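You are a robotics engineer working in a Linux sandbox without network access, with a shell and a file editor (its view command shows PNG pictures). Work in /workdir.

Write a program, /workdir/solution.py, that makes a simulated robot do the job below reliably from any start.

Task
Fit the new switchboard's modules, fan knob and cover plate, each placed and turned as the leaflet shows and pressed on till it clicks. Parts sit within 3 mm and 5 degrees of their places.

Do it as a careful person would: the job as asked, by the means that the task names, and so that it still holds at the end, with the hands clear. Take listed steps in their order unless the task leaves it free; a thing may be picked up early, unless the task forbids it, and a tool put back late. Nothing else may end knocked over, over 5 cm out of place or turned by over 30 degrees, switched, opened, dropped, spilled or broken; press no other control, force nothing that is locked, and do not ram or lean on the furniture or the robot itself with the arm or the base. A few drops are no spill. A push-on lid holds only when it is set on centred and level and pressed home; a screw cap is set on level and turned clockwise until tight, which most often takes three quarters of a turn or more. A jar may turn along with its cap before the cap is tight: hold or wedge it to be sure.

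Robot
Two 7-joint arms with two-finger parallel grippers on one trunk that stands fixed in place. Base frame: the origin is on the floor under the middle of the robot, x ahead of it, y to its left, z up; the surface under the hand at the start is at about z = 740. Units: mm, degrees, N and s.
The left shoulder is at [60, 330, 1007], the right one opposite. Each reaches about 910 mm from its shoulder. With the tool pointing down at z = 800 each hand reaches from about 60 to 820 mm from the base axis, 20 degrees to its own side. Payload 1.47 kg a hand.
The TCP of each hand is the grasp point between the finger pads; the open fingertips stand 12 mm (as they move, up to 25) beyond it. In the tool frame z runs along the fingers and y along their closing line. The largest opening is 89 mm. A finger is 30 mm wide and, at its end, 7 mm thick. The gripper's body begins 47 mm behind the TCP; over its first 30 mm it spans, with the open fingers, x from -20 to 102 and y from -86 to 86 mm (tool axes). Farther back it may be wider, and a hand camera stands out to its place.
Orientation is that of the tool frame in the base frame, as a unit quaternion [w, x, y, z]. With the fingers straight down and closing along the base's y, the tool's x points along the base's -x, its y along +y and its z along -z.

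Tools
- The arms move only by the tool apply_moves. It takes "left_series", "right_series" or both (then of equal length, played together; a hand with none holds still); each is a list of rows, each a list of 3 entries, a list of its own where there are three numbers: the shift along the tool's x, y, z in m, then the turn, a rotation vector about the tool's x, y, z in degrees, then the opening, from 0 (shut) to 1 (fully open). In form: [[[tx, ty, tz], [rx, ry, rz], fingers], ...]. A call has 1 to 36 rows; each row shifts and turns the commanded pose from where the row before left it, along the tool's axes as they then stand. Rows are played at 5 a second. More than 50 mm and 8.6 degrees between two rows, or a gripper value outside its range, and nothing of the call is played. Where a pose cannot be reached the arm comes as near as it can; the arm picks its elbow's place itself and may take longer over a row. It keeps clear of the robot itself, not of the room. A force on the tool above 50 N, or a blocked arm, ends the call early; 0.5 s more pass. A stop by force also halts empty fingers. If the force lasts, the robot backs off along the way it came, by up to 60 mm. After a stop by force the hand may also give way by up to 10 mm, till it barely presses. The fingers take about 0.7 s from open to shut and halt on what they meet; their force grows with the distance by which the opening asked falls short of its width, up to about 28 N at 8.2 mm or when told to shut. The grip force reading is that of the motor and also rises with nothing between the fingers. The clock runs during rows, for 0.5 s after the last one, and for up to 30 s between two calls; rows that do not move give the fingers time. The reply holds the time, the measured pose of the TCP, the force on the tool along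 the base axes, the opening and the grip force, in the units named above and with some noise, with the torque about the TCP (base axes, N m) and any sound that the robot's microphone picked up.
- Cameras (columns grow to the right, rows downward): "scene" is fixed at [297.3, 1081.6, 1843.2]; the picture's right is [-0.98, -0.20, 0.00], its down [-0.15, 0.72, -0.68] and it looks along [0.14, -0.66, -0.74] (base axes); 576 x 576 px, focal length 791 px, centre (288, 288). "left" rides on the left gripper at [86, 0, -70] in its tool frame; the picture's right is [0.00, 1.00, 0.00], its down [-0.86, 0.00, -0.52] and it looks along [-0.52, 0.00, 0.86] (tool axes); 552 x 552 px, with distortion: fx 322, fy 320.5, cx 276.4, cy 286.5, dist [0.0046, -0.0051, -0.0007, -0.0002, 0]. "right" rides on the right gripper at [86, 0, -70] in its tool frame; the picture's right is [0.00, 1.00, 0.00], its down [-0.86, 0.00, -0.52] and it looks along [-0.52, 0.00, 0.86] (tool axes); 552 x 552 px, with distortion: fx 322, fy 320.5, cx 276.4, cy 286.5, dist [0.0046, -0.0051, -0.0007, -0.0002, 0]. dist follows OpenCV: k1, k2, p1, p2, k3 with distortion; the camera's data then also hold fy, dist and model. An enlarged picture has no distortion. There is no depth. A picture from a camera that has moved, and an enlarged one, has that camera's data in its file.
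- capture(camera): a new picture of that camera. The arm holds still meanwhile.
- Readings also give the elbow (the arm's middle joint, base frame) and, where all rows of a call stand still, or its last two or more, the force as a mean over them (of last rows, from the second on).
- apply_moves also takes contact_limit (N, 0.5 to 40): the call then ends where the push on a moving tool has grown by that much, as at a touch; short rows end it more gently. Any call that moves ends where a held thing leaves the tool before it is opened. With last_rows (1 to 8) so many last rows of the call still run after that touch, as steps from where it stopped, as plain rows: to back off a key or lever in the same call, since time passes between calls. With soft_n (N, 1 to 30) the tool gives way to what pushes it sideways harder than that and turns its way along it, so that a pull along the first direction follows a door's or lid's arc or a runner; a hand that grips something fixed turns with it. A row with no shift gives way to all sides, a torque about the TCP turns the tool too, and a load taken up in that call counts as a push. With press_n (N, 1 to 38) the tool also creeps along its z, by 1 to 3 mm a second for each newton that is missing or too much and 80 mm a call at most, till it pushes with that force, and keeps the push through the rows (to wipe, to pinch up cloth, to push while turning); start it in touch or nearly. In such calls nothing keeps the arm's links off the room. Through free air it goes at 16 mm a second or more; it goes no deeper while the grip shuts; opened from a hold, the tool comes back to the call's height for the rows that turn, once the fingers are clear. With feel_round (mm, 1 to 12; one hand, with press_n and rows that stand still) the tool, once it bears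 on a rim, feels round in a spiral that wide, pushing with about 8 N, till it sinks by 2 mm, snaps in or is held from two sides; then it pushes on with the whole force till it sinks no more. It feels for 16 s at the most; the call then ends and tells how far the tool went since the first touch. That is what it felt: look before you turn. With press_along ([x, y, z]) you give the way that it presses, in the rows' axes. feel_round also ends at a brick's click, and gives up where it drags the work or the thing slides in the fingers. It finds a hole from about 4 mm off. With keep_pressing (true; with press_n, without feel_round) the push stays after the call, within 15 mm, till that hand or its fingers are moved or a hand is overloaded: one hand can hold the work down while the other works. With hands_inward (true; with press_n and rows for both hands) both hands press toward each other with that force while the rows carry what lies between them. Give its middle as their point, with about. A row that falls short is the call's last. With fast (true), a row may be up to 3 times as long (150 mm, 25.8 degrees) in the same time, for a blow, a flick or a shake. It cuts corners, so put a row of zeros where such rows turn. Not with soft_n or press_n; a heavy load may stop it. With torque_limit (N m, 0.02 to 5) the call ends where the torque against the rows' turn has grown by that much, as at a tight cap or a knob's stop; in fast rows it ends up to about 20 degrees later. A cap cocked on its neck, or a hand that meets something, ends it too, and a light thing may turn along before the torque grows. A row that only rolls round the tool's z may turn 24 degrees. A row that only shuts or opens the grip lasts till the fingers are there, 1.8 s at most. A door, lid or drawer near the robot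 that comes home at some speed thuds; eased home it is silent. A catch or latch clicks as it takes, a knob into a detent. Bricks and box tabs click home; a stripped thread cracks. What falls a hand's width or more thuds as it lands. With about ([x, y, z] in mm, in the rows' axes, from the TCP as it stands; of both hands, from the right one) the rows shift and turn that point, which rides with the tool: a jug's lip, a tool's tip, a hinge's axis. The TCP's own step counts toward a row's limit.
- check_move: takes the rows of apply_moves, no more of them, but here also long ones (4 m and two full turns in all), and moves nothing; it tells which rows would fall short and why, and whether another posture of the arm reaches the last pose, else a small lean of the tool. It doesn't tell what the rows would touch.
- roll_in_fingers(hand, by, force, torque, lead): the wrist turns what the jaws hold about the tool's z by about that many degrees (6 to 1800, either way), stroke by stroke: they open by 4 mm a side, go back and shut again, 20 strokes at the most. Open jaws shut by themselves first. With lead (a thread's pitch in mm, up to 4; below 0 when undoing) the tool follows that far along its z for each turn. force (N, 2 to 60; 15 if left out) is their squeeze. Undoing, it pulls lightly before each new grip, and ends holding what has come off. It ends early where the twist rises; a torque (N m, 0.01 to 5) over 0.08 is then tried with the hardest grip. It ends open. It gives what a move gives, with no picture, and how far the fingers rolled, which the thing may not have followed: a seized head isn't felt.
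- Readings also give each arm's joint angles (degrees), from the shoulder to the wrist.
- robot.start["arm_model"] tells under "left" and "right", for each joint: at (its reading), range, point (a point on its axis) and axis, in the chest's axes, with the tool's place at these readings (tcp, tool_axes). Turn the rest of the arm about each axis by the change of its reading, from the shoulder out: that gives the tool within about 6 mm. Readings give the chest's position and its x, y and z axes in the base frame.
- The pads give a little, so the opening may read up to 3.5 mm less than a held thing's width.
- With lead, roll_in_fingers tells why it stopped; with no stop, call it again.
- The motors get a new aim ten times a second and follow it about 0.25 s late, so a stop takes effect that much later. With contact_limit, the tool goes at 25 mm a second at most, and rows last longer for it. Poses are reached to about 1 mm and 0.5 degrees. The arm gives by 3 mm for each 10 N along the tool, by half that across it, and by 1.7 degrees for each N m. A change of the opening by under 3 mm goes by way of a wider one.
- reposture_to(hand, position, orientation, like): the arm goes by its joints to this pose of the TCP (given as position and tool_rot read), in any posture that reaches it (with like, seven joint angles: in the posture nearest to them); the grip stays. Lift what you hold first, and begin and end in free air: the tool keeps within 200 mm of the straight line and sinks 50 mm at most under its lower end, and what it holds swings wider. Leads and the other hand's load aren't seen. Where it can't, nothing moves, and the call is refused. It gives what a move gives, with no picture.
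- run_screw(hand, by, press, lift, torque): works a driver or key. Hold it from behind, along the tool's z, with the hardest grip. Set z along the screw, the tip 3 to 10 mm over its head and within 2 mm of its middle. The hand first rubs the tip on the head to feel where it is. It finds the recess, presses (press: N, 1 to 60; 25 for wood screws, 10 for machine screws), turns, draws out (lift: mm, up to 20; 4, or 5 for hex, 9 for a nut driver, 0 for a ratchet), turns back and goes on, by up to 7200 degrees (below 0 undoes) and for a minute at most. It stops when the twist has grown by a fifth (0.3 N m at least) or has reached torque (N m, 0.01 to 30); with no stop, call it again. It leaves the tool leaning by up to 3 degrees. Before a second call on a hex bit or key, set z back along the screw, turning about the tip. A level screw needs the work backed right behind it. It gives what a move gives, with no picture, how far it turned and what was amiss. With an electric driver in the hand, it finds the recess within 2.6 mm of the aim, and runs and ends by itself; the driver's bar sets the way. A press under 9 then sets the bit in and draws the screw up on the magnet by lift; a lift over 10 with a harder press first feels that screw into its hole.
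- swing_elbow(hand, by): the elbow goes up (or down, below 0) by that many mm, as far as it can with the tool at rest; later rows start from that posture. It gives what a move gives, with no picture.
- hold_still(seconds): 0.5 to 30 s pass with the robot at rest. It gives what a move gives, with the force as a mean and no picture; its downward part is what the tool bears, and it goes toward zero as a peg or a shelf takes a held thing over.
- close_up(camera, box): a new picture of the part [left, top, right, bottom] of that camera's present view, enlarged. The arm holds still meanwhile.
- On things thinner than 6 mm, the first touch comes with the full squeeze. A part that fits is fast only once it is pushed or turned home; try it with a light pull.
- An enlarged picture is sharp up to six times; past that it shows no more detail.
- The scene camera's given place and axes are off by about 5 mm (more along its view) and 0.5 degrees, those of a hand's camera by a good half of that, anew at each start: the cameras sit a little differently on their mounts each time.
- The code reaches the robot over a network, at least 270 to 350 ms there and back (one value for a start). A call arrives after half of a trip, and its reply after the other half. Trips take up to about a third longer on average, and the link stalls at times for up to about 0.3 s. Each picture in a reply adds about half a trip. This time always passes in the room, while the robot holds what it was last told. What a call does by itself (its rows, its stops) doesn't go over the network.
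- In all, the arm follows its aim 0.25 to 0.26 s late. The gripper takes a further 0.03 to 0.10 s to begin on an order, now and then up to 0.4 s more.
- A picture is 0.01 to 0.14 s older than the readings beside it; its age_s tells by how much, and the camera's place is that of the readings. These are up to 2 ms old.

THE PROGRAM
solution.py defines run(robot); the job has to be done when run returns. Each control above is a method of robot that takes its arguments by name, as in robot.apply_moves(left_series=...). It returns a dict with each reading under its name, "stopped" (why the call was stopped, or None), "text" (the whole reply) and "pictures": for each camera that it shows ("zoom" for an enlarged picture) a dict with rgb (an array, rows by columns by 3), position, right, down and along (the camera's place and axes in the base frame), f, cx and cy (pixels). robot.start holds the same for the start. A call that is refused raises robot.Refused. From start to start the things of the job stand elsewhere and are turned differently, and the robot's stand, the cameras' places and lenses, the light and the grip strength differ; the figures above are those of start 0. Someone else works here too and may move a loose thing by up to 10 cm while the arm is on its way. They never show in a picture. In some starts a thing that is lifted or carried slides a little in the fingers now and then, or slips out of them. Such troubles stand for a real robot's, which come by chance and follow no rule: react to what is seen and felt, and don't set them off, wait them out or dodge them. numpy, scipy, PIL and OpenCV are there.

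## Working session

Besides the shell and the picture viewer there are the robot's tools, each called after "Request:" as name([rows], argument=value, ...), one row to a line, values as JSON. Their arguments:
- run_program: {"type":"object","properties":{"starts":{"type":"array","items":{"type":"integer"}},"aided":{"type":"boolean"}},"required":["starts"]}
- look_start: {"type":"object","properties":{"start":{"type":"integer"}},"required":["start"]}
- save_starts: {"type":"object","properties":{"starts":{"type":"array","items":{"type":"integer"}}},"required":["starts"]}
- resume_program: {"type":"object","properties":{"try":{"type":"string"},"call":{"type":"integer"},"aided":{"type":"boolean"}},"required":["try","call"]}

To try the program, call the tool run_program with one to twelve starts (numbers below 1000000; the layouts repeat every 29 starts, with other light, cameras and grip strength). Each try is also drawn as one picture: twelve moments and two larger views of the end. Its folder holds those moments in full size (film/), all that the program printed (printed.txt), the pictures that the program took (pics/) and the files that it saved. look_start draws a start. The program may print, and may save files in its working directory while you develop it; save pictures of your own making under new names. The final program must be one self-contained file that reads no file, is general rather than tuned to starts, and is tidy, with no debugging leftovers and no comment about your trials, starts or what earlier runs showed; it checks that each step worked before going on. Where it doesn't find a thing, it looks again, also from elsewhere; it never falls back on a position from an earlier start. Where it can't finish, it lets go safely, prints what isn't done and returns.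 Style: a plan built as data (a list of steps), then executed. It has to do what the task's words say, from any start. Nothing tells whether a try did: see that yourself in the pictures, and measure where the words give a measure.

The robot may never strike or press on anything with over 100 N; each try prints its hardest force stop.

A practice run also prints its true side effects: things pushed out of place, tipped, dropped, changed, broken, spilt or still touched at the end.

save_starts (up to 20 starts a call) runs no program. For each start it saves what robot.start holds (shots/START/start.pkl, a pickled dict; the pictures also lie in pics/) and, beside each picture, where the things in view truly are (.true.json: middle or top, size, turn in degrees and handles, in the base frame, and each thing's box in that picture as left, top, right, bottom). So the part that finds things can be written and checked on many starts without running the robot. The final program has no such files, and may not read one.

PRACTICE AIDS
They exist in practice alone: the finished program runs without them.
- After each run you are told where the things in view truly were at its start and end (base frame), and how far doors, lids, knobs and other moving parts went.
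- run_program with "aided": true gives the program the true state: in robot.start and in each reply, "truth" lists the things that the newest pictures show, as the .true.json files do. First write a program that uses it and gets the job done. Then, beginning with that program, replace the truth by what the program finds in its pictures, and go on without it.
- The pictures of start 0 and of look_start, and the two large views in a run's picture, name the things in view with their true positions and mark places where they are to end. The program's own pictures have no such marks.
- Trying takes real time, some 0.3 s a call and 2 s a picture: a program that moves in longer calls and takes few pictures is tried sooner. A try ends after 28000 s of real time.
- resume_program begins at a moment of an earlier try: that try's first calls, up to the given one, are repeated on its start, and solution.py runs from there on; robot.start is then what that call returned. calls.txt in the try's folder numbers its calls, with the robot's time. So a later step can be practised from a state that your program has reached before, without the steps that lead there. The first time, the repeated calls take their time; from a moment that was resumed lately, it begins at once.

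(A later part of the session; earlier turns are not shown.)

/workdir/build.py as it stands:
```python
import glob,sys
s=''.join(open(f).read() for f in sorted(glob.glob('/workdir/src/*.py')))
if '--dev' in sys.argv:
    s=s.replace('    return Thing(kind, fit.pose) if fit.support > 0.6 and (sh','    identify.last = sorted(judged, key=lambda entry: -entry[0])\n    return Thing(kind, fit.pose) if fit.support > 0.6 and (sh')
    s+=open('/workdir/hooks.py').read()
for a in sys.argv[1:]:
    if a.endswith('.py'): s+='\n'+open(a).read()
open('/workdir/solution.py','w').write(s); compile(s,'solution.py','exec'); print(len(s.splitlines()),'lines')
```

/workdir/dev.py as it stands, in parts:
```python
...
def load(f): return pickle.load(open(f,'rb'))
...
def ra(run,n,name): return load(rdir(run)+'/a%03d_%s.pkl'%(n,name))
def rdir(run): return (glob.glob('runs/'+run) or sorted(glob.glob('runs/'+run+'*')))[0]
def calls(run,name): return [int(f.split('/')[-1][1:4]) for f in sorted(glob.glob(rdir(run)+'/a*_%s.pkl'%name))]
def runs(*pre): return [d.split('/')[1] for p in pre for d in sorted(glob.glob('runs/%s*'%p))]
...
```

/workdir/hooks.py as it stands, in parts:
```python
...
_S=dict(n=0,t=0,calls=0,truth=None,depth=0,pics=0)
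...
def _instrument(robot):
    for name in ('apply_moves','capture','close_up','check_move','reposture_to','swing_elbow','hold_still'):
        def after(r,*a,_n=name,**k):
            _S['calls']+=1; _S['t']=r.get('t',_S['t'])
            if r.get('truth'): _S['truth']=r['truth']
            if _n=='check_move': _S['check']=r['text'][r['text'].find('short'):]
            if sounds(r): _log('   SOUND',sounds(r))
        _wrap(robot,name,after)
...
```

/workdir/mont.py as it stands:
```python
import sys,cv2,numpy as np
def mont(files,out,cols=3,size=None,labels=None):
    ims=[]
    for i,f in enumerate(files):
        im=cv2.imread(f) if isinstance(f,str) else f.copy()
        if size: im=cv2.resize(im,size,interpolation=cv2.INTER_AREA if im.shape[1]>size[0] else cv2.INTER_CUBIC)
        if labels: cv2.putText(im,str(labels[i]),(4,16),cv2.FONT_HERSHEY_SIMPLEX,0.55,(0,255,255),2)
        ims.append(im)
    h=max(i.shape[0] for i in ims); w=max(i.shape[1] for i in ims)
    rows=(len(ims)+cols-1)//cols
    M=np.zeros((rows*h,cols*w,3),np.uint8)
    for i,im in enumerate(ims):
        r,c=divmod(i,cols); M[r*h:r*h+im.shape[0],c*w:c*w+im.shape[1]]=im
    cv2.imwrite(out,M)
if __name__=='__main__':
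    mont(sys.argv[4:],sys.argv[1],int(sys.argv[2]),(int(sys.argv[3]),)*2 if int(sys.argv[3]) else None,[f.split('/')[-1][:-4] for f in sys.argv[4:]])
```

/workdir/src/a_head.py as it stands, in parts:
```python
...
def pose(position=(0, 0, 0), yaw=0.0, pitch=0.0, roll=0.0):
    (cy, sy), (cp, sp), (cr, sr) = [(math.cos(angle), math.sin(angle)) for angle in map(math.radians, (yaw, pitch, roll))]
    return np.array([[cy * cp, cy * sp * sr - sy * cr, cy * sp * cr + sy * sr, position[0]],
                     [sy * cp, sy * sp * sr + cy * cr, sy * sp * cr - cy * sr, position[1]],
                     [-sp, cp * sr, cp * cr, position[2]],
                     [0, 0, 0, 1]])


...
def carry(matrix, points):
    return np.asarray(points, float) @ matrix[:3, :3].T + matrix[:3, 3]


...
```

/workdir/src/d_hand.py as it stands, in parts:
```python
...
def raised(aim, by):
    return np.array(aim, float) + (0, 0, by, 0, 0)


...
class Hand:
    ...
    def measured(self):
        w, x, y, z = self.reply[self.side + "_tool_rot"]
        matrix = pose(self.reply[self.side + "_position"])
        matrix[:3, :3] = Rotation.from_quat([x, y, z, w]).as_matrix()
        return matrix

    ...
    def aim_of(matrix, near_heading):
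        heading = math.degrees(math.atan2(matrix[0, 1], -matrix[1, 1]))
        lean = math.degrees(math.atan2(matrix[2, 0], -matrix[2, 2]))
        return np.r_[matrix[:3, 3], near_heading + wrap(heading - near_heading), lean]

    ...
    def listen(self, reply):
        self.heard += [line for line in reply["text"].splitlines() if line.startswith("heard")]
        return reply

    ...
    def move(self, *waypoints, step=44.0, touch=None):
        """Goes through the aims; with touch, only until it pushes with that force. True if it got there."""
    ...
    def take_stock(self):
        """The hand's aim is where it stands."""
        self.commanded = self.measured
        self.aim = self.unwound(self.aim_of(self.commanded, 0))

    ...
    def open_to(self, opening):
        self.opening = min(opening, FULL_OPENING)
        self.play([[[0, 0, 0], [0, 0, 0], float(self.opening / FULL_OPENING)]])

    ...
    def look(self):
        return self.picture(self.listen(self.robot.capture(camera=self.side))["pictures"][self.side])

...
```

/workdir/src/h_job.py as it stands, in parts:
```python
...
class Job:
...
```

View /workdir/tmp/o.png

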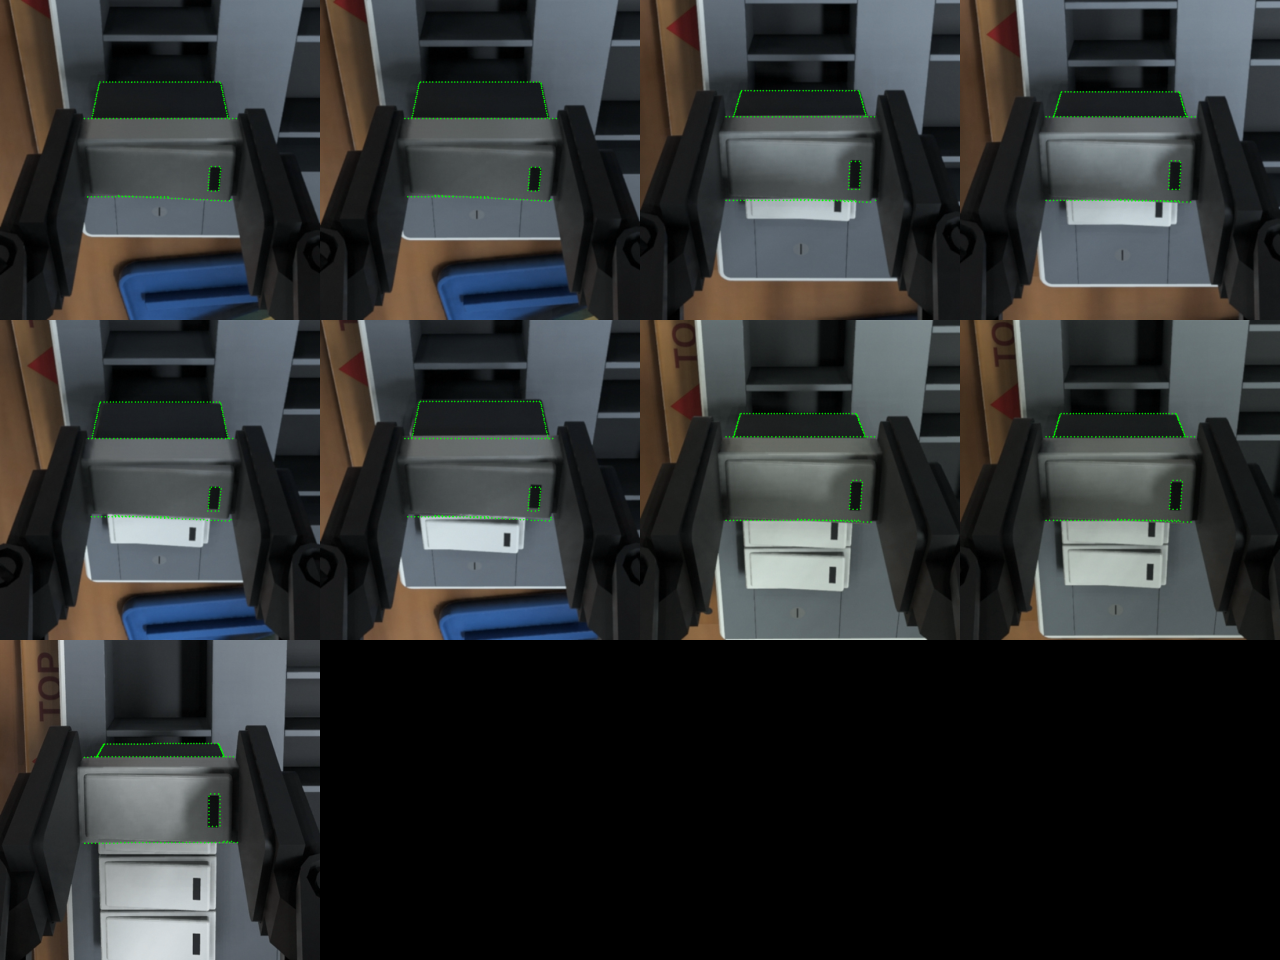

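```bash
cd /workdir; ./lg 021_start40 120 178 200 | grep -v "no way" | tail -22; echo ======; ./lg 021_start44 0 9999 200 | awk '/STEP 10/{f=1} f' | head -24; echo =====;  ./lg 021_start47 0 9999 200 | awk '/STEP 7/{f=1} f' | head -5;  ./lg 021_start47 0 70 200 | grep power
```

```text
143 293.8 move l ok to [730.4 131.3 822.5 -91.7 0. ] off [0.5 -0.8 3.1 -0.1 0.2] F [0.1 -2.6 1.8] gap 44.6 
144 295.3 grip 51 gap 50.3 
148 300.6 grip 0 gap 0.0 
149 304.7 move l stop to [730. 121.8 822.8 -91.7 15. ] off [0.6 0.1 14.5 0.1 0.1] F [0.5 0.3 0.7] gap 0.0 
150 307.8 SOUND heard: snap
150 307.8 move l stop to [730. 121.8 816.8 -91.7 15. ] off [-0.9 1.1 16.2 0.3 -0.4] F [0.1 0.8 0.8] gap 0.0 heard: snap 
151 309.9 STEP 3 rocker
154 314.3 plan rocker [738.9 -273. 743.7] y109.9 t0.0 right w44 pick [737. -269. 786. -70. 45.] place [729. 102. 816. 88. 45.] seat d8 [-4. -40. -17. 145. -8. 60. -15.]
157 318.5 identify p38 [739. -273. 744.] rocker [738.9 -273.1 743.8] y110.1 t0.0 rocker w349 sh0.91 sup1.00 | err [-0.1 -0.1 -0.2] y0.1 tilt0
159 324.9 move r ok to [737.3 -268.8 786.1 -69.9 45. ] off [-0.1 -2.1 -0.4 -0.3 0.1] F [1.1 -1.3 -1.1] gap 59.2 
160 326.7 grip 0 gap 44.3 
164 334.9 inhand p39 shift [-0.7 0.1 -0.3] turn [-0. -0. 0.3] | err [0.4 -0.8 -0.1] y0.6 tilt0
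165 334.9 box p40 [696. 118.3 793.3] y-91.6 t0.1 sup0.99 | err [-0. -0.7 -0.7] y0.4 tilt0
Trying again: the rocker does not sit well enough in the fingers.
168 343.2 inhand p41 shift [-6.3 -0.9 6.5] turn [0.1 -0. -0. ] | err [0.9 0.1 -9.9] y0.4 tilt0
170 347.6 move r ok to [737.6 -271.4 793.4 -69.7 45. ] off [-0.7 -0.3 -1.1 0.1 0.3] F [-0.6 -0.4 0.4] gap 44.3 
171 348.9 grip 51 gap 50.3 
173 350.1 plan rocker [738.9 -273.1 743.8] y110.1 t0.0 right w44 pick [737. -269. 786. -70. 45.] place [730. 101. 816. 88. 45.] seat d8 [10. 52. 11. 72. -60. 69. 117.]
176 352.0 identify p42 [739. -273. 744.] charger [750. -288.1 772.6] y100.1 t176.6 charger w234 sh0.67 sup0.89 | err [258.9 -411.4 2.7] y-41.9 tilt0
Stopped: the rocker could not be fitted.
Not fitted: rocker, regulator, socket, indicator, power, blank, charger, knob, cover.
real 679 s, cpu 95 s, 42 pictures
======
328 614.4 STEP 10 knob
329 614.4 plan knob [860.3 -400.8 739.7] y-70.2 t0.0 right w26 pick [856. -401. 772. 5. 24.] place [722. 27. 836. -13. 24.] seat d4 [8. 46. 26. 74. 6. 52. -69.]
332 618.9 identify p62 [860. -401. 740.] knob [860.1 -400.2 739.7] y-70.0 t0.0 knob w204 sh0.78 sup0.79 | err [-0.9 -0.2 0.2] y0.0 tilt0
334 624.9 move r ok to [855.9 -400.6 771.9 5. 24. ] off [0.2 0.3 -0.2 -0.2 0.2] F [-0.3 0. 0.4] gap 41.0 
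335 626.4 grip 0 gap 25.6 
339 632.0 inhand p63 shift [0.5 -0.1 -0.2] turn [0.3 0. -0.6] | err [-0.2 0.2 0.6] y0.4 tilt0
340 632.0 box p64 [690. 70.4 794.1] y-88.3 t0.2 sup0.92 | err [-1.1 -0.6 0.1] y-0.3 tilt0
342 637.6 move r ok to [721.4 27.4 850.9 -14. 24. ] off [-0.7 0.2 -1.5 -0.2 -0. ] F [1. -0.4 0.6] gap 25.6 
343 639.7 move r ok to [721.4 27.4 838.9 -14. 24. ] off [0.2 0.8 -0.9 -0.2 -0. ] F [0.7 0.9 -0.1] gap 25.6 
344 641.0 grip 32 gap 32.4 
348 644.8 grip 0 gap 0.0 
349 649.1 SOUND heard: snap, pop
349 649.1 move r stop to [728.1 25.9 836. -13.3 25. ] off [-0.4 0.6 11. -0.1 -0.1] F [-0.7 0. 0.2] gap 0.0 heard: snap, pop 
350 651.5 move r stop to [728.1 25.9 830. -13.3 25. ] off [0. 0.5 17. 0.3 0.1] F [0.1 0. 0.7] gap 0.0 
351 654.1 move r stop to [728.1 25.9 826. -13.3 25. ] off [-0.1 0.5 21. 0.3 0.1] F [-0.3 -0.5 1.5] gap 0.0 
Trying again: the knob did not click home.
375 683.9 identify p71 [618. -88. 740.] None [636.3 -65.8 769.6] y-88.9 t179.2 charger w45 sh0.07 sup0.70 | err [-20.5 -101.9 -34.4] y-179.9 tilt0
Trying again: no knob is to be seen.
408 737.6 identify p80 [622. -87. 740.] None [639.5 -67.2 740. ] y91.6 t0.0 charger w11 sh0.01 sup0.57 | err [-17.5 -103.2 -34. ] y0.6 tilt0
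Trying again: no knob is to be seen.
441 793.9 identify p89 [616. -89. 740.] None [633.7 -67.3 740.2] y91.5 t0.0 rocker w39 sh0.07 sup0.68 | err [-92.3 -127.3 -33.8] y179.5 tilt0
Trying again: no knob is to be seen.
474 845.8 identify p98 [621. -88. 740.] None [640.3 -67.4 740.2] y91.7 t0.0 rocker w31 sh0.04 sup0.65 | err [-85.7 -127.4 -33.8] y179.7 tilt0
Trying again: no knob is to be seen.
=====
244 428.9 STEP 7 power
Trying again: there is no way to carry the power.
Trying again: there is no way to carry the power.
Trying again: there is no way to carry the power.
Trying again: there is no way to carry the power.
 43 73.6 identify p16 [783. -256. 740.] power [767.3 -271.1 750.4] y156.4 t85.7 power w357 sh0.78 sup0.83 | err [0.8 1.6 0.6] y-36.6 tilt85
```

```bash
cd /workdir; ./lg 021_start62 0 9999 175 | awk '/STEP 0/{f=1} f' | head -75
```

```text
 61 108.9 STEP 0 rocker
 62 108.9 plan rocker [775.2 -252.6 743.3] y-177.8 t0.0 right w44 pick [771. -253. 786. 2. 45.] place [788. 72. 816. 5. 45.] seat d8 [5. 12. -3. 92. 1. 55. -1.]
 65 135.7 identify p28 [775. -253. 744.] None [768.4 -259.4 757.4] y134.6 t83.0 knob w-171 sh-1.27 sup0.00 | err [225.2 32.3 11.3] y117.6 tilt0
 70 146.1 identify p30 [812. -173. 744.] rocker [811.1 -174.6 743.5] y-178.6 t0.0 rocker w312 sh0.90 sup0.75 | err [0.1 -0.6 -0.5] y0.4 tilt0
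 71 146.1 plan rocker [811.1 -174.6 743.5] y-178.6 t0.0 right w44 pick [807. -175. 786. 1. 45.] place [788. 72. 816. 5. 45.] seat d8 [7. 22. -1. 86. 0. 52. 0.]
 74 152.0 identify p31 [811. -175. 744.] rocker [811.2 -175. 744. ] y-178.5 t0.0 rocker w339 sh0.88 sup1.00 | err [0.2 -1. 0. ] y0.5 tilt0
 76 158.0 move r ok to [806.6 -175.1 786.3 1.5 45. ] off [0.2 0.3 1.5 0.1 -0.1] F [-0.6 -0.5 0.3] gap 59.8 
 77 159.7 grip 0 gap 44.3 
 81 163.5 inhand p32 shift [-5.5 -0.6 6.8] turn [0. -0. -0.1] | err [0.1 -0.1 -9.7] y0.5 tilt0
 82 163.5 box p33 [733.6 101.5 793. ] y-175.3 t0.2 sup0.98 | err [0.7 -1.6 -1. ] y-0.3 tilt0
 84 167.3 move r ok to [787. 70.7 848. 4.6 45. ] off [-0.1 -0.2 0.5 0.2 0.1] F [-0.2 -0.5 -0.6] gap 44.3 
 85 169.5 move r ok to [787. 70.7 835. 4.6 45. ] off [-0.1 -1. 1.3 -0.3 0.1] F [-0.5 -0.5 1.4] gap 44.3 
 86 170.9 grip 51 gap 50.4 
 90 175.2 grip 0 gap 0.0 
 91 178.3 move r stop to [785.2 71.1 821.7 4.7 45. ] off [0.9 1.9 26.6 0. 0.3] F [0.7 1.5 2.2] gap 0.0 
 92 181.2 move r stop to [785.2 71.1 815.7 4.7 45. ] off [0.7 2.3 31.9 0.2 0.7] F [1.1 2.1 2.5] gap 0.0 
 93 184.5 move r stop to [785.2 71.1 811.7 4.7 45. ] off [1. 3. 35.6 -0.3 1. ] F [-1.8 1.3 3.1] gap 0.0 
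Trying again: the rocker did not click home.
102 201.4 plan rocker [607.8 -151.7 744.5] y25.1 t0.0 right w21 pick [608. -152. 787. -65. -0.] place [632. -200. 787. 30. 0.] RELAY d8 [29. -53. -41. 143. -34. 68. 6.]
105 204.8 identify p35 [608. -152. 744.] rocker [606.6 -152.3 743.5] y25.2 t0.0 rocker w399 sh0.80 sup0.96 | err [-0.4 -0.3 -0.5] y0.2 tilt0
107 210.1 move r ok to [606.6 -152.3 785.6 -64.8 0. ] off [1. 0. -0.3 0.2 0.1] F [0.1 0.2 0. ] gap 36.8 
108 211.3 grip 0 gap 21.7 
112 216.4 inhand p36 shift [-0.3 0.4 3.8] turn [0. 0. -0.1] | err [0.4 -0.2 0.3] y-0.2 tilt0
114 221.6 move r stop to [632.5 -199.3 788.2 29.9 -0. ] off [-0.2 0.2 2.1 0.3 0.1] F [0.7 -0.1 0.3] gap 21.7 
115 223.6 grip 28 gap 28.1 
119 229.1 plan rocker [632. -200. 744.4] y120.0 t0.0 left w44 pick [631. -198. 786. -60. 24.] place [791. 72. 814. 5. 24.] seat d8 [34. -56. -43. 142. -37. 71. 9.]
122 234.1 identify p37 [632. -200. 744.] rocker [631.8 -199.6 744.7] y120.1 t0.0 rocker w430 sh0.79 sup0.99 | err [-0.2 -0.6 0.7] y0.1 tilt0
124 240.2 move l ok to [630.9 -197.9 785.8 -59.9 24. ] off [-0.9 -0.5 0.7 -0.2 0.1] F [0.4 -0.1 0.6] gap 59.9 
125 242.1 grip 0 gap 44.3 
129 246.2 inhand p38 shift [-0.9 0.2 -0.1] turn [-0.1 0. -0. ] | err [0.3 0.3 0.8] y-0.3 tilt1
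130 246.2 box p39 [737.9 105.1 794. ] y-173.8 t0.0 sup0.54 | err [-8.1 -0.9 -0. ] y0.2 tilt0
134 250.6 box p41 [746.8 106. 794.4] y-173.8 t0.1 sup0.96 | err [0.8 0. 0.4] y0.2 tilt0
137 254.7 inhand p42 shift [-0. -0.1 -0.3] turn [-0.2 0. 0.4] | err [0.3 -0.3 0.7] y-0.4 tilt1
138 254.7 box p43 [746.8 105.6 794.2] y-173.7 t0.2 sup0.94 | err [0.8 -0.5 0.2] y0.3 tilt0
139 257.0 move l SHORT to [804.9 77.3 849.2 6.7 24. ] off [1.7 -1.4 15.2 -0.2 0.9] F [-4.1 0.7 19.5] gap 44.3 [[42.6, 68.5, -49.9, 50.1, 40.8, 52.7, 14.8]]
140 258.5 move l stop to [804.9 77.3 839.2 6.7 24. ] off [2.6 -1.5 25.8 -0. 0.5] F [0. -0.2 2.5] gap 44.3 
144 260.8 inhand p44 shift [0. -0.1 -0.4] turn [-0. 0. 0.1] | err [0.3 -0.3 0.7] y-0.6 tilt3
145 260.8 box p45 [746.9 105.9 794.3] y-173.7 t0.2 sup0.94 | err [0.9 -0.2 0.3] y0.3 tilt0
146 263.1 move l SHORT to [806.5 77.7 848.9 6.8 24. ] off [-0. -0.6 15.5 -0.1 0.4] F [-2.1 1.6 24.3] gap 44.9 [[41.9, 68.2, -48.8, 49.7, 40.1, 53.0, 15.1]]
147 264.6 move l stop to [806.5 77.7 838.9 6.8 24. ] off [1.5 -0.7 22.9 -0.3 0.5] F [-0.3 -0.1 1. ] gap 45.2 
151 266.9 inhand p46 shift [1.4 -0.5 -2.7] turn [-0.1 0. 0.9] | err [0.1 1.4 0.5] y-1.5 tilt8
152 266.9 box p47 [746.7 105.9 794.3] y-173.7 t0.2 sup0.95 | err [0.7 -0.2 0.3] y0.3 tilt0
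153 269.3 move l SHORT to [803.6 76.8 845.9 7.7 24. ] off [3. 0.7 15.2 -0.4 1. ] F [-0.2 3.1 16.5] gap 45.2 [[42.4, 68.1, -48.5, 50.8, 39.1, 51.7, 16.1]]
154 270.8 move l stop to [803.6 76.8 835.9 7.7 24. ] off [3.2 0.5 25.5 0.2 1.6] F [-1. 0.8 2.4] gap 45.2 
158 273.1 inhand p48 shift [-0.3 -0.1 0.4] turn [-0.1 -0. 0.4] | err [-0.1 2. 0.7] y-1.2 tilt8
159 273.1 box p49 [747. 105.7 794.3] y-173.7 t0.2 sup0.95 | err [1. -0.4 0.3] y0.3 tilt0
160 275.4 move l SHORT to [805.2 77.9 846.3 8.1 24. ] off [2.4 -0.5 14.7 -0.2 0.8] F [-1.3 4.3 23. ] gap 45.2 [[41.5, 68.6, -47.8, 49.1, 38.1, 52.6, 17.4]]
161 276.8 move l stop to [805.2 77.9 836.3 8.1 24. ] off [3.1 -0.8 23.7 -0.3 0.9] F [0.1 -0.2 1.5] gap 45.2 
165 279.1 inhand p50 shift [1.6 -0. -2.1] turn [-0.1 -0. 0.5] | err [1.1 2.5 2. ] y-2.3 tilt10
166 279.1 box p51 [746.9 105.8 794.4] y-173.7 t0.2 sup0.96 | err [0.9 -0.3 0.4] y0.3 tilt0
167 281.7 move l SHORT to [804.9 75.6 843.9 8.6 24. ] off [2.7 1.7 15.6 -0. 0.8] F [-3. 5. 20.7] gap 45.2 [[41.3, 68.8, -47.4, 48.6, 37.0, 52.7, 18.7]]
168 283.1 move l stop to [804.9 75.6 833.9 8.6 24. ] off [2.8 1.7 25.9 0.1 1.3] F [-1. 0.2 2.6] gap 45.2 
172 285.4 inhand p52 shift [-1.2 -0.2 1.4] turn [-0. -0. 0.1] | err [0.7 2.2 0.3] y-2.6 tilt10
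173 285.4 box p53 [746.6 105.9 794.5] y-173.8 t0.1 sup0.95 | err [0.7 -0.2 0.5] y0.2 tilt0
174 287.7 move l SHORT to [807.6 77.1 845.7 8.7 24. ] off [0.8 0.3 13.9 -0.3 0.7] F [-3.2 4.8 23.2] gap 45.2 [[40.6, 68.7, -46.4, 48.1, 36.3, 52.8, 18.7]]
175 289.0 move l stop to [807.6 77.1 835.7 8.7 24. ] off [1.5 0.1 24. -0.2 0.8] F [-0.8 0.7 3.5] gap 45.2 
179 291.4 inhand p54 shift [-2.7 -0.6 2.9] turn [-0. -0. -0.] | err [2.4 -0.5 34.4] y0.1 tilt27
180 291.4 box p55 [746.7 105.6 794.4] y-173.8 t0.2 sup0.95 | err [0.7 -0.5 0.4] y0.2 tilt0
181 293.7 move l SHORT to [803.9 75.6 849.3 8.7 24. ] off [3.1 1.4 10.2 0.5 0.7] F [2.4 3.3 16.1] gap 45.2 [[41.0, 68.2, -46.2, 48.9, 35.5, 52.5, 19.7]]
182 295.1 move l stop to [803.9 75.6 839.3 8.7 24. ] off [2.9 1.6 20.5 0.3 1. ] F [0.2 0.6 1.5] gap 45.2 
Trying again: the rocker does not go into its place.
186 300.0 inhand p56 shift [-0.6 0.1 -0. ] turn [0. -0. -0.3] | err [1. 2.2 -5.3] y-1.7 tilt7
188 304.8 move l ok to [630.9 -200.7 784.8 -57.7 24. ] off [-1.4 0.5 0.2 0.1 -0.2] F [-0.1 0.3 0. ] gap 45.2 
189 306.2 grip 51 gap 50.4 
191 308.0 plan rocker [631.8 -199.6 744.7] y120.1 t0.0 left w44 pick [631. -198. 786. -60. 24.] place [804. 77. 815. 6. 24.] seat d8 [54. 61. -22. 59. 37. 42. -34.]
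194 310.7 identify p57 [632. -200. 744.] rocker [629.7 -200. 755.3] y114.1 t86.6 rocker w402 sh0.86 sup0.92 | err [0. 0.4 1.3] y-8.9 tilt85
197 323.3 plan rocker [726.5 -69.1 740. ] y-12.0 t0.0 right w21 pick [726. -70. 782. 78. 12.] place [659. -59. 783. -60. 12.] RELAY d8 [2. -42. -23. 146. -12. 60. -12.]
200 327.4 identify p58 [726. -69. 740.] rocker [725.8 -69.3 739.7] y-11.9 t0.0 rocker w395 sh0.74 sup0.99 | err [-0.2 -0.3 -0.3] y0.1 tilt0
202 333.5 move r ok to [725.5 -70.4 781.9 78.1 12. ] off [-0.5 0.4 -0.4 -0.1 -0.1] F [-0.8 -0.2 0.4] gap 36.7 
203 334.9 grip 0 gap 22.0 
207 341.4 inhand p59 shift [0. 0.3 -0.4] turn [-0. 0. 0.] | err [-0.6 -1. 0. ] y0.2 tilt0
209 345.8 move r stop to [659.7 -59. 780. -60. 12. ] off [-0.4 0.5 1.7 0.1 -0.1] F [0.8 0.3 -0.3] gap 22.0 
210 347.0 grip 28 gap 28.0 
214 353.0 plan rocker [660. -60. 740.4] y-150.0 t0.0 left w44 pick [658. -61. 782. 30. 24.] place [804. 77. 815. 6. 24.] seat d8 [30. -53. -42. 143. -34. 68. 6.]
217 357.5 identify p60 [660. -60. 740.] rocker [660.2 -59.7 741.1] y-150.1 t0.0 rocker w364 sh0.84 sup0.84 | err [0.2 0.3 1.1] y-0.1 tilt0
```

```bash
cd /workdir; cat > tmp/w10.py <<'EOF'
from dev import *
rows=[]
for run in runs('021'):
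  if '62' in run: continue
  ids=calls(run,'identify')+calls(run,'cover'); bx=calls(run,'box')
  for n in calls(run,'inhand'):
    if n-1 not in ids or n+1 not in bx: continue
    a=ra(run,n,'inhand'); d=load(rdir(run)+'/p%03d.pkl'%n); H=d['hand']; k=a['kind']
    T=[t for t in d['truth'] if k in t['name'] and 'tray' not in t['name']]
    t=min(T,key=lambda t:np.linalg.norm(t['centre']-H[:3,3]))
    b=ra(run,n+1,'box')['result']; tb=[t for t in load(rdir(run)+'/p%03d.pkl'%(n+1))['truth'] if 'grid' in t['name']][0]
    eb=carry(b,(0,0,-27))-tb['centre']; aim=Hand.aim_of(H,0); R=pose(yaw=aim[3])[:3,:3]
    e=lambda M:(carry(H@M,(0,0,t['size'][2]/2))-t['centre'])@R
    rows.append(np.r_[aim[4],e(a['expected']),e(a['result'] if a['result'] is not None else a['expected']),eb@R])
rows=np.array(rows); print(len(rows))
for lo,hi in((-20,5),(5,30),(30,50)):
    r=rows[(rows[:,0]>lo)&(rows[:,0]<=hi)]; print(lo,hi,len(r))
    for nm,x in(('exp',r[:,1:4]),('fit',r[:,4:7]),('box',r[:,7:10]),('exp-box',r[:,1:4]-r[:,7:10]),('fit-box',r[:,4:7]-r[:,7:10])): print('  ',nm,x.mean(0),x.std(0),abs(x).max(0))
print(np.sort(rows[:,3]).round(1))
EOF
./py tmp/w10.py; for r in 31 42 53 44 47; do ./lg 021_start$r 0 9999 200 | awk '/STEP/{if(s)printf "%s:%d ", s, n; s=$5; n=0} / box p/{n++} END{print s":"n}'; done; for r in 31 42 53; do ./lg 021_start$r 0 9999 200 | awk '/STEP 10/{f=1} /STEP 11/{f=0} f' | tail -6 | grep -v SOUND; done
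```

```text
63
-20 5 30
   exp [-0.08  0.07  0.64] [0.57 0.4  1.24] [1.4  0.93 5.16]
   fit [0.46 0.07 1.26] [0.75 0.48 0.87] [1.93 1.12 3.05]
   box [-0.31  0.07  0.16] [0.35 0.54 0.63] [1.02 1.46 1.34]
   exp-box [ 0.23 -0.    0.48] [0.56 0.46 1.1 ] [2.04 0.77 4.37]
   fit-box [ 0.77 -0.    1.1 ] [0.69 0.46 0.7 ] [2.34 0.96 2.98]
5 30 25
   exp [0.08 0.03 0.37] [0.51 0.25 1.11] [0.84 0.45 2.79]
   fit [0.02 0.1  0.66] [0.55 0.31 1.41] [1.23 0.82 5.13]
   box [-0.43 -0.07 -0.04] [0.46 0.47 0.76] [1.49 0.84 1.66]
   exp-box [0.51 0.1  0.41] [0.53 0.51 1.  ] [2.04 1.   4.31]
   fit-box [0.45 0.16 0.7 ] [0.64 0.5  1.22] [2.2  1.13 4.45]
30 50 8
   exp [ 0.06 -0.04  0.54] [0.52 0.35 0.35] [0.96 0.68 1.04]
   fit [-0.28 -0.03  0.24] [0.33 0.47 0.38] [0.79 0.99 0.69]
   box [-0.43 -0.03 -0.03] [0.24 0.56 0.4 ] [0.84 1.28 0.73]
   exp-box [ 0.49 -0.01  0.57] [0.59 0.33 0.31] [1.65 0.6  1.03]
   fit-box [0.15 0.   0.27] [0.31 0.27 0.29] [0.68 0.5  0.68]
[-2.2 -1.8 -1.2 -1.  -1.  -0.8 -0.7 -0.5 -0.5 -0.4 -0.4 -0.4 -0.3 -0.3 -0.2 -0.1 -0.1  0.   0.   0.   0.1  0.2  0.2  0.3  0.3  0.3  0.4  0.4  0.4  0.5  0.5  0.6  0.6
  0.6  0.6  0.7  0.7  0.7  0.7  0.7  0.7  0.7  0.7  0.8  0.8  0.8  0.9  1.   1.   1.1  1.3  1.3  1.3  1.4  1.4  1.5  1.5  1.6  1.8  2.3  2.8  3.2  5.2]
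rocker:1 rocker:1 rocker:1 rocker:1 regulator:1 socket:1 indicator:1 power:1 blank:1 charger:1 knob:1 cover:1
rocker:1 rocker:1 rocker:1 rocker:1 regulator:2 socket:1 indicator:1 power:1 blank:1 charger:1 knob:1 cover:1
rocker:1 rocker:1 rocker:1 rocker:2 regulator:1 socket:1 indicator:1 power:1 blank:1 charger:1 knob:1 cover:1
rocker:1 rocker:1 rocker:1 rocker:1 regulator:2 socket:1 indicator:1 power:1 blank:1 charger:1 knob:1
rocker:1 rocker:1 rocker:1 rocker:1 regulator:1 socket:1 indicator:1 power:0
383 709.3 move r ok to [717.1 8.9 851.8 31.4 12. ] off [0.8 0.9 0.3 -0.1 0.2] F [0.2 1.1 -1.2] gap 25.5 
384 711.3 move r ok to [717.1 8.9 839.8 31.4 12. ] off [0.1 0.2 0.8 -0.1 -0.1] F [2.1 2.1 1. ] gap 25.5 
385 712.5 grip 32 gap 32.8 
389 716.8 grip 0 gap 0.0 
390 721.0 move r stop to [724.9 13.3 834.7 31.3 15. ] off [0.2 0.5 11.8 0.3 -0.1] F [-0.5 -0.6 0.9] gap 0.0 heard: snap 
464 845.2 move r ok to [726.4 -31. 851.5 35.5 12. ] off [0.2 -0.3 -0.3 -0.2 -0.3] F [-0.5 -1. -0.4] gap 25.2 
465 847.3 move r ok to [726.4 -31. 839.5 35.5 12. ] off [0.7 0.3 0.5 0. 0.1] F [3.2 1.8 0.7] gap 25.2 
466 848.5 grip 32 gap 32.6 
470 853.8 grip 0 gap 0.1 
471 858.2 move r stop to [734.9 -26. 833.6 32.2 15. ] off [0.2 0.8 12.9 -0. -0.4] F [-0.6 0. 1.5] gap 0.1 heard: snap 
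354 635.3 move r ok to [723.8 -39. 852.9 2.4 12. ] off [1. 1.1 -0.3 0. 0.2] F [-0.9 1.7 0.8] gap 26.2 
355 637.3 move r ok to [723.8 -39. 840.9 2.4 12. ] off [2. 0.2 0.9 -0. 0.1] F [-1. -0.9 0.1] gap 26.2 
356 638.5 grip 32 gap 32.8 
360 644.1 grip 0 gap 0.3 
361 648.5 move r stop to [733.8 -38.6 835.6 1.7 15. ] off [0.8 0.3 10.9 0.1 0.2] F [-1.2 -0.4 1.1] gap 0.3 heard: snap 
```

```bash
cd /workdir; cat tmp/x2.py | head -50; sed -n 345,356p runs/021_start44/calls.txt | cut -c1-200; ls runs/021_start44 | grep -v pkl; grep -l "pop" runs/*/printed.txt
```

```text
def run(robot):
    _instrument(robot)
    job=Job(robot); job.get_ready(); bench=job.bench
    def probe(step,offs):
        job.tried=[]
        while True:
            thing,grip,at,ok=job.choose(step)
            if job.take(thing,grip): break
        hand=grip.hand; job.bring_over(at)
        pic=hand.look(); in_box=inverse(bench.box)@at; bench.box=levelled(fit_box(pic,bench.done,bench.box,6,hidden_by=job.load_solids(pic)).pose); seat=bench.box@in_box
        aim0=grip.aim_for(seat); least,most=KINDS[step.kind].let_go
        for off in offs:
            aim=aim0.copy(); aim[:3]+=carry(pose(yaw=aim[3]),(*off,0))
            hand.move(raised(aim,most+14),step=10); hand.move(raised(aim,most+9),step=3,touch=4)
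            e=carry(pose(yaw=-aim[3]),hand.measured[:3,3]-aim0[:3])
            hand.move(raised(aim,least-(2 if step.kind=='knob' else 0)),step=2,touch=4)
            e2=carry(pose(yaw=-aim[3]),hand.measured[:3,3]-aim0[:3])
            print('PROBE',step.kind,off,'before',e.round(1),'after',e2.round(1),hand.reply['stopped'] and 'stop',hand.reply[hand.side+'_contact_force'],hand.reply[hand.side+'_torque'])
            hand.move(raised(aim,most+14),step=5)
        job.set_into(step,seat); job.press_home(step,thing)
    probe(PLAN[4],[(0,0),(1,0),(2,0),(3,0),(-1,0),(-2,0),(-3,0),(0,1),(0,2),(0,-1),(0,-2)])
    probe(PLAN[10],[(0,0),(1,0),(2,0),(3,0),(5,0),(-1,0),(-2,0),(-3,0),(0,2),(0,-2),(0,0)])
    job.withdraw()
    print(('.'*99+'\n')*18)
345 642.0 s apply_moves
346 642.5 s check_move
347 643.7 s apply_moves
348 644.8 s apply_moves
349 649.1 s apply_moves
350 651.5 s apply_moves
351 654.1 s apply_moves
352 655.4 s apply_moves
353 655.8 s check_move
354 659.5 s apply_moves
355 660.0 s check_move
356 664.0 s apply_moves
calls.txt
film
film.png
pics
printed.txt
solution.py
runs/012_start0/printed.txt
runs/020_start0/printed.txt
runs/021_start44/printed.txt
```

```bash
cd /workdir; cat > tmp/xh.py <<'EOF'
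def resumed(robot,layout):
    st=dict(pickle.load(open('/workdir/shots/%d/start.pkl'%layout,'rb')))
    st.update({k:v for k,v in robot.start.items() if k!='pictures'})
    class R:
        start=st; Refused=robot.Refused
    r=R()
    for n in ('apply_moves','capture','close_up','check_move','reposture_to','swing_elbow','hold_still'): setattr(r,n,getattr(robot,n))
    _instrument(r); job=Job(r)
    for h in job.hands.values(): h.take_stock()
    return job
def show(h,*names):
    h.look(); print([(t['name'][:5],t['centre'],t['yaw'],t['tilt']) for t in _S['truth'] if any(n in t['name'] for n in names)])
def force(h):
    h.reply=h.listen(h.robot.hold_still(seconds=0.6)); return np.array(h.reply[h.side+'_contact_force'])
EOF
cat > tmp/x3.py <<'EOF'
def run(robot):
    job=resumed(robot,15); h=job.hands['right']; h.opening=0
    show(h,'knob','regul')
    aim=np.array([728.1,25.9,846,-13.3,25.])
    h.move(raised(aim,26))
    h.move(raised(aim,-10),step=2,touch=8)
    show(h,'knob','regul')
    h.move(raised(aim,30)); h.open_to(41)
    g=np.array([721.4,27.4,833.5,-14,24]); h.move(raised(g,20),step=10); h.move(g,step=2,touch=4); h.open_to(0)
    for k in range(1,9):
        h.move(raised(g,k*1.0)); print(k,(h.measured[2,3]-g[2]).round(1),force(h),h.gap)
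    show(h,'knob','regul')
    print(('.'*99+'\n')*5)
EOF
python3 build.py --dev tmp/xh.py tmp/x3.py
```

```text
1601 lines
```

Request:
resume_program(try="021_start44", call=348, aided=true)

```text
start 44: the program ran to its end; ended at 674 s after 26 calls; force stops 0; side effects: module regulator is still touched; picture: runs/022_start44/film.png
truly, at the start (base frame, mm): grid box middle [690.0, 71.0, 767.0], turned -88.0 degrees; rocker module middle [486.0, -179.0, 756.0], turned -53.0 degrees; rocker module middle [508.0, -443.0, 756.0], turned 13.0 degrees; rocker module middle [526.0, -6.0, 756.0], turned 44.0 degrees; rocker module middle [608.0, -435.0, 756.0], turned -58.0 degrees; regulator module middle [837.0, -229.0, 760.0], turned -122.0 degrees; indicator module middle [772.0, -253.0, 760.0], turned -11.0 degrees; socket module middle [486.0, -315.0, 755.0], turned -60.0 degrees; power module middle [698.0, -148.0, 760.0], turned 31.0 degrees; charger module middle [695.0, -308.0, 759.0], turned 56.0 degrees; blank module middle [745.0, -438.0, 755.0], turned -159.0 degrees; fan knob middle [861.0, -400.0, 747.0], turned -70.0 degrees; cover plate middle [588.0, 432.0, 756.0], turned 38.0 degrees; cover tray middle [637.0, 400.0, 746.0], turned -82.0 degrees
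truly, at the end (base frame, mm): grid box middle [691.0, 70.0, 767.0], turned -88.0 degrees; rocker module middle [724.0, 127.0, 790.0], turned -88.0 degrees; rocker module middle [726.0, 54.0, 802.0], turned -88.0 degrees; rocker module middle [724.0, 105.0, 790.0], turned -88.0 degrees; rocker module middle [725.0, 82.0, 790.0], turned -88.0 degrees; regulator module middle [724.0, 2.0, 821.0], turned -87.0 degrees; indicator module middle [772.0, -253.0, 760.0], turned -11.0 degrees; socket module middle [486.0, -315.0, 755.0], turned -60.0 degrees; power module middle [658.0, 58.0, 801.0], turned -88.0 degrees; charger module middle [658.0, 35.0, 800.0], turned 92.0 degrees; blank module middle [745.0, -438.0, 755.0], turned -159.0 degrees; fan knob middle [861.0, -400.0, 747.0], turned -70.0 degrees; cover plate middle [588.0, 432.0, 756.0], turned 38.0 degrees; switchboard leaflet middle [974.0, 77.0, 873.0], turned -82.0 degrees; module tray middle [665.0, -240.0, 745.0], turned -90.0 degrees; cover tray middle [637.0, 400.0, 746.0], turned -82.0 degrees
2.7, 45.0, 50.8]]
1 14.3 [ 0.  14.3 12.8] 0.1
 12  655.4    move r stop to [721.4  27.4 835.5 -14.   24. ] off [-2.3 13.3 12.6  0.8 -0.2] F [-0.3  2.4  1.1] gap 0.1  ['stops so far: 1', 'stopped in row 1 (right hand): the arm was blocked (hand on something outside); the commanded pose is now the measured one', [43.6, 55.2, -18.1, 62.6, -2.5, 46.2, 50.3]]
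2 14.6 [0.5 2.6 2.4] 0.1
 14  657.9    move r SHORT to [721.4  27.4 836.5 -14.   24. ] off [-2.2 12.4 12.2  0.8  0.4] F [-3.4 11.5 11.7] gap 0.1  ['stops so far: 1', [43.8, 55.0, -18.5, 63.3, -2.9, 45.6, 50.6]]
3 15.2 [-2.2 12.8 11.7] 0.1
 16  660.9    move r stop to [721.4  27.4 837.5 -14.   24. ] off [-1.6 11.  13.2  0.3  0.4] F [0.5 2.1 2.4] gap 0.1  ['stops so far: 2', 'stopped in row 1 (right hand): the arm was blocked (hand on something outside); the commanded pose is now the measured one', [43.9, 55.0, -18.6, 62.9, -3.0, 46.2, 51.0]]
4 17.2 [-1.3  2.4  3.3] 0.1
 18  663.4    move r SHORT to [721.4  27.4 838.5 -14.   24. ] off [-1.4 12.2 10.2  0.7  0.5] F [-1.7 12.6 11.8] gap 0.1  ['stops so far: 2', [43.8, 55.3, -18.5, 62.7, -3.2, 46.0, 50.8]]
5 15.2 [-1.9 12.9 13. ] 0.1
 20  665.9    move r SHORT to [721.4  27.4 839.5 -14.   24. ] off [-0.4  8.2 12.2  0.4  0.2] F [-4.4 17.8 22.2] gap 0.1  ['stops so far: 2', [43.4, 54.9, -18.4, 62.8, -3.0, 46.4, 50.4]]
6 18.2 [-3.2 18.1 21.6] 0.1
 22  668.9    move r stop to [721.4  27.4 840.5 -14.   24. ] off [ 0.   9.5 11.1  0.5  0.4] F [1.4 3.1 3.5] gap 0.1  ['stops so far: 3', 'stopped in row 1 (right hand): the arm was blocked (hand on something outside); the commanded pose is now the measured one', [43.4, 54.9, -18.2, 62.9, -3.0, 46.0, 50.5]]
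7 18.1 [-1.2  3.1  2.8] 0.1
 24  671.5    move r SHORT to [721.4  27.4 841.5 -14.   24. ] off [-0.3  7.2 11.7  0.6  0.5] F [-0.9  9.3 11.6] gap 0.1  ['stops so far: 3', [43.6, 54.5, -18.6, 63.4, -3.5, 46.1, 50.5]]
8 19.7 [-0.8  8.4 10.4] 0.1
[('regul', [724.0, 2.0, 821.0], -87.0, 62), ('fan k', [861.0, -400.0, 747.0], -70.0, 0)]
...................................................................................................
...................................................................................................
...................................................................................................
...................................................................................................
...................................................................................................
```

```bash
cd /workdir; grep -n -B7 -A12 "pop" runs/020_start0/printed.txt | sed -e 's/  */ /g' | cut -c1-170 | head -60; grep -n -B4 -A4 "pop" runs/012_start0/printed.txt | sed -e 's/  */ /g' | cut -c1-200 | head -30
```

```text
80-138 275.8 move r ok to [716.1 -85.3 772.5 23.8 24. ] off [ 2.3 -0.2 0.3 0. 0.2] F [ 1. -0.6 0.2] gap 41.1 
81-139 277.0 grip 0 gap 25.4 
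82-143 283.7 inhand p36 shift [ 1. -0.4 -0.7] turn [-0.3 0. 0.6] | err [-0.8 0.6 1.3] y0.1 tilt0
83-144 283.7 box p37 [586.1 71.2 793.2] y-91.0 t0.1 sup0.99 | err [ 0.1 -0.8 -0.8] y0.0 tilt0
84-146 288.0 move r ok to [621.6 23.3 850.6 119.7 24. ] off [-0.2 -0.9 1.2 0.2 -0.1] F [0.3 0. 1.1] gap 25.4 
85-147 290.2 move r ok to [621.6 23.3 836.6 119.7 24. ] off [0. 0.2 0.9 0.2 0.1] F [-2. 0.6 1. ] gap 25.4 
86-PROBE knob (0, 0) before [-0.7 0.6 18.2] after [ 0.2 -0.1 3.9] None [-2.0, 0.6, 1.0] [0.04, 0.08, 0.01]
87:148 291.8 SOUND heard: pop
88-150 294.0 move r ok to [621.1 24.1 850.6 119.7 24. ] off [-0.5 0.6 0. 0.1 0.2] F [0.5 0.8 0.2] gap 25.4 
89-151 296.2 SOUND heard: snap
90-151 296.2 move r ok to [621.1 24.1 836.6 119.7 24. ] off [-0.2 -0. 0.8 0.1 0.1] F [ 0.5 -0.4 1. ] gap 25.4 heard: snap 
91-PROBE knob (1, 0) before [ 1.7 0.1 17. ] after [1.1 0.2 3.8] None [0.5, -0.4, 1.0] [0.02, -0.02, -0.02]
92-154 300.2 move r ok to [620.6 25. 850.6 119.7 24. ] off [ 0. -0.5 -0.9 -0.2 -0.2] F [0.3 0.4 0.2] gap 25.4 
93-155 302.4 move r ok to [620.6 25. 836.6 119.7 24. ] off [ 0.1 -0.6 1.3 -0.2 0.1] F [ 0.2 -2.2 0.7] gap 25.4 
94-PROBE knob (2, 0) before [ 1.6 0.2 16.1] after [1.4 0.2 4.3] None [0.2, -2.2, 0.7] [-0.07, -0.06, 0.01]
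95-158 306.3 move r stop to [620.1 25.9 850.6 119.7 24. ] off [ 0.2 -0.1 3.8 -0.2 0.2] F [-1. -1.3 -0.8] gap 25.4 
96-159 308.9 move r ok to [620.1 25.9 836.6 119.7 24. ] off [ 0.6 -0.7 1.7 -0.1 0.2] F [-0.8 -2.7 0.9] gap 25.4 
97-PROBE knob (3, 0) before [ 2.8 -0.1 20.8] after [ 2.1 -0.2 4.7] None [-0.8, -2.7, 0.9] [-0.13, 0.07, -0.03]
98-162 312.9 move r ok to [619.1 27.6 850.6 119.7 24. ] off [ 0.5 -0.3 1.8 -0.2 0. ] F [-0.5 -2.8 0.1] gap 25.4 
99-163 314.9 move r stop to [619.1 27.6 836.6 119.7 24. ] off [ 0.1 -0.5 8.4 0.1 0. ] F [ 0.6 -3.5 -1.6] gap 25.4 
40-838 116.0 [619.4, 25.6, 839.0] F [2.9, 1.0, 1.0] T [0.06, -0.11, -0.04] gap 26.4 28.0 | []
41-836 117.0 [619.8, 25.8, 835.9] F [0.8, 0.8, 0.2] T [-0.03, -0.02, 0.02] gap 26.4 27.5 | []
42-835 118.0 [619.7, 25.8, 835.8] F [2.5, 0.6, 1.5] T [0.02, -0.05, 0.03] gap 26.4 27.5 | []
43-834 119.0 [620.0, 25.9, 834.6] F [2.2, 0.2, 1.8] T [-0.06, -0.01, -0.03] gap 26.4 27.6 | ['heard: snap']
44:833 120.0 [619.5, 25.7, 834.5] F [1.1, 0.8, 2.1] T [-0.01, 0.0, -0.04] gap 26.4 27.9 | ['heard: pop']
45-832 121.0 [619.6, 25.7, 834.5] F [-0.5, -0.6, 4.6] T [-0.05, 0.05, -0.04] gap 26.4 27.9 | []
46-831 122.0 [619.5, 25.7, 834.5] F [1.2, -0.1, 4.7] T [-0.05, 0.0, 0.01] gap 26.4 27.5 | []
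47-830 123.0 [619.5, 25.7, 834.5] F [1.8, 0.8, 6.0] T [-0.07, 0.02, 0.0] gap 26.4 27.4 | []
48-829 124.0 [619.6, 25.8, 834.5] F [-0.8, -0.6, 8.2] T [-0.06, 0.13, 0.01] gap 26.4 27.6 | []
```

```bash
cd /workdir; for x in "42 4" "53 3" "44 4"; do set -- $x; ./lg 021_start$1 0 9999 160 | awk -v s="STEP $2 " 'index($0,s){f=1;next} /STEP/{f=0} f' | grep -E "inhand|box p|move" | tail -n +2 | head -9; echo; done; cat runs/021_start{31,42,53,44,47,40}/printed.txt | awk '/STEP/{if(s)print s, n, o; s=$5; n=0; g=0} /grip 0 gap 0|grip 17/{g=1} g&&/move . stop/{n++; o=$0; sub(/.*off/,"",o); sub(/F.*/,"",o)}' | awk '{c[$1" "$2]++} END{for(k in c) printf "%s:%d; ", k, c[k]}'
```

```text
288 537.3 inhand p52 shift [-0.3 0. -0.6] turn [-0. 0. -0.1] | err [-0.6 -0.2 -1.7] y0.2 tilt0
289 537.3 box p53 [692.3 13.6 792.3] y-87.8 t0.1 sup0.95 | err [-0.7 -0.4 -1.7] y0.2 tilt0
292 542.9 inhand p54 shift [0.2 0.1 -0.2] turn [-0. 0. 0.1] | err [-0.1 -0.5 -0.9] y-0.6 tilt0
294 547.8 move r stop to [686.4 -210.5 784.2 8.4 12. ] off [0.7 0.7 2.8 0. 0.1] F [-0.3 0. 1.2] gap 44.1 
302 559.5 move r ok to [687. -210.3 787.3 8.5 12. ] off [-0.7 -0.5 0.2 -0.2 -0.2] F [0.4 0.3 -0.2] gap 59.2 
307 565.1 inhand p56 shift [-0.9 0.1 -0.2] turn [-0.1 0. 0.4] | err [-1.1 -0.6 -1.7] y-0.2 tilt0
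308 565.1 box p57 [692.2 13.7 792.5] y-87.8 t0.1 sup0.95 | err [-0.9 -0.3 -1.5] y0.2 tilt0
310 569.5 move r ok to [726.7 -29.9 840.6 2.6 12. ] off [-1.9 1.7 -0.3 0.2 0.1] F [0.8 0.3 -0.3] gap 44.3 
311 571.4 move r ok to [726.7 -29.9 831.6 2.6 12. ] off [-0.9 0.4 0.1 0.2 0.1] F [0.1 -0.4 0.1] gap 44.3 

159 300.5 inhand p38 shift [0.2 -0.2 -0.3] turn [-0. 0. -0.1] | err [-0.3 0.6 1.9] y-0.9 tilt1
161 305.0 move r stop to [715.7 -364.2 781.8 -90.1 35. ] off [1.3 -0.4 3.4 0.2 0.1] F [-0.4 0.6 0.2] gap 44.5 
172 326.0 move r ok to [716.3 -370.9 786. 90.3 24. ] off [0.4 0.7 1.4 0.1 0.2] F [0.2 -0.8 -0.3] gap 59.5 
177 333.2 inhand p40 shift [-0.5 -0.3 0.2] turn [0.1 0. -0. ] | err [-0.4 0.1 1.2] y-0.2 tilt0
178 333.2 box p41 [691.2 4.7 794.8] y-88.2 t0.2 sup0.98 | err [-0.8 -0.3 0.8] y-0.2 tilt0
180 338.2 move r ok to [726.3 -6.4 840.9 91.7 24. ] off [-1. 1.8 -0.9 0.1 -0.2] F [0.2 -2.4 -0.7] gap 44.2 
181 340.2 move r stop to [726.3 -6.4 827.9 91.7 24. ] off [0.7 1.8 9.8 0.1 -0.1] F [-0.5 -1.2 0. ] gap 44.2 
182 341.9 move r stop to [726.3 -6.4 827.9 91.7 24. ] off [0.9 1.8 9.9 0.1 0. ] F [-0.8 1. 1.2] gap 44.2 
186 344.4 inhand p42 shift [0. 0. -0.] turn [0.1 0. 0.1] | err [-0.8 -0.3 1.2] y-0.3 tilt1

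193 375.9 inhand p43 shift [-0.3 -0.1 0.5] turn [0. 0. -0.1] | err [-0.4 -0.8 0.2] y-0.4 tilt0
194 375.9 box p44 [690.7 70.3 794.3] y-88.4 t0.1 sup0.99 | err [-0.3 -0.6 0.3] y-0.4 tilt0
196 380.3 move r ok to [726.7 20.7 840.6 91.5 45. ] off [-0.3 0.3 0.4 -0.1 -0.1] F [-0.5 0.1 -1.2] gap 44.4 
197 382.4 move r stop to [726.7 20.7 827.6 91.5 45. ] off [0.2 0.2 7.3 -0. -0.2] F [-1.6 -0.6 0.3] gap 44.4 
198 384.1 move r stop to [726.7 20.7 827.6 91.5 45. ] off [0.2 -0.1 7.1 -0. 0.3] F [-1.6 -0.8 -1.1] gap 44.4 
202 386.8 inhand p45 shift [-0. -0. 0.] turn [0. 0. 0.] | err [-0.3 -1. -0.1] y-0.5 tilt0
203 386.8 box p46 [690.8 70.2 794.4] y-88.4 t0.1 sup0.99 | err [-0.2 -0.7 0.4] y-0.4 tilt0
205 391.5 move r ok to [726.8 20.6 840.7 91.6 45. ] off [0.3 0.1 0.3 -0.1 0. ] F [0.1 -0.6 -1.1] gap 44.4 
206 393.6 move r stop to [726.8 20.6 827.7 91.6 45. ] off [0.2 0.3 6.6 -0.1 -0.1] F [-0.1 0.1 0.8] gap 44.4 

charger 2:4; socket 1:5; knob 1:3; regulator 1:5; power 0:1; knob 3:1; power 2:4; cover 1:3; indicator 2:5; blank 2:4; rocker 2:22; rocker 3:1; 
```

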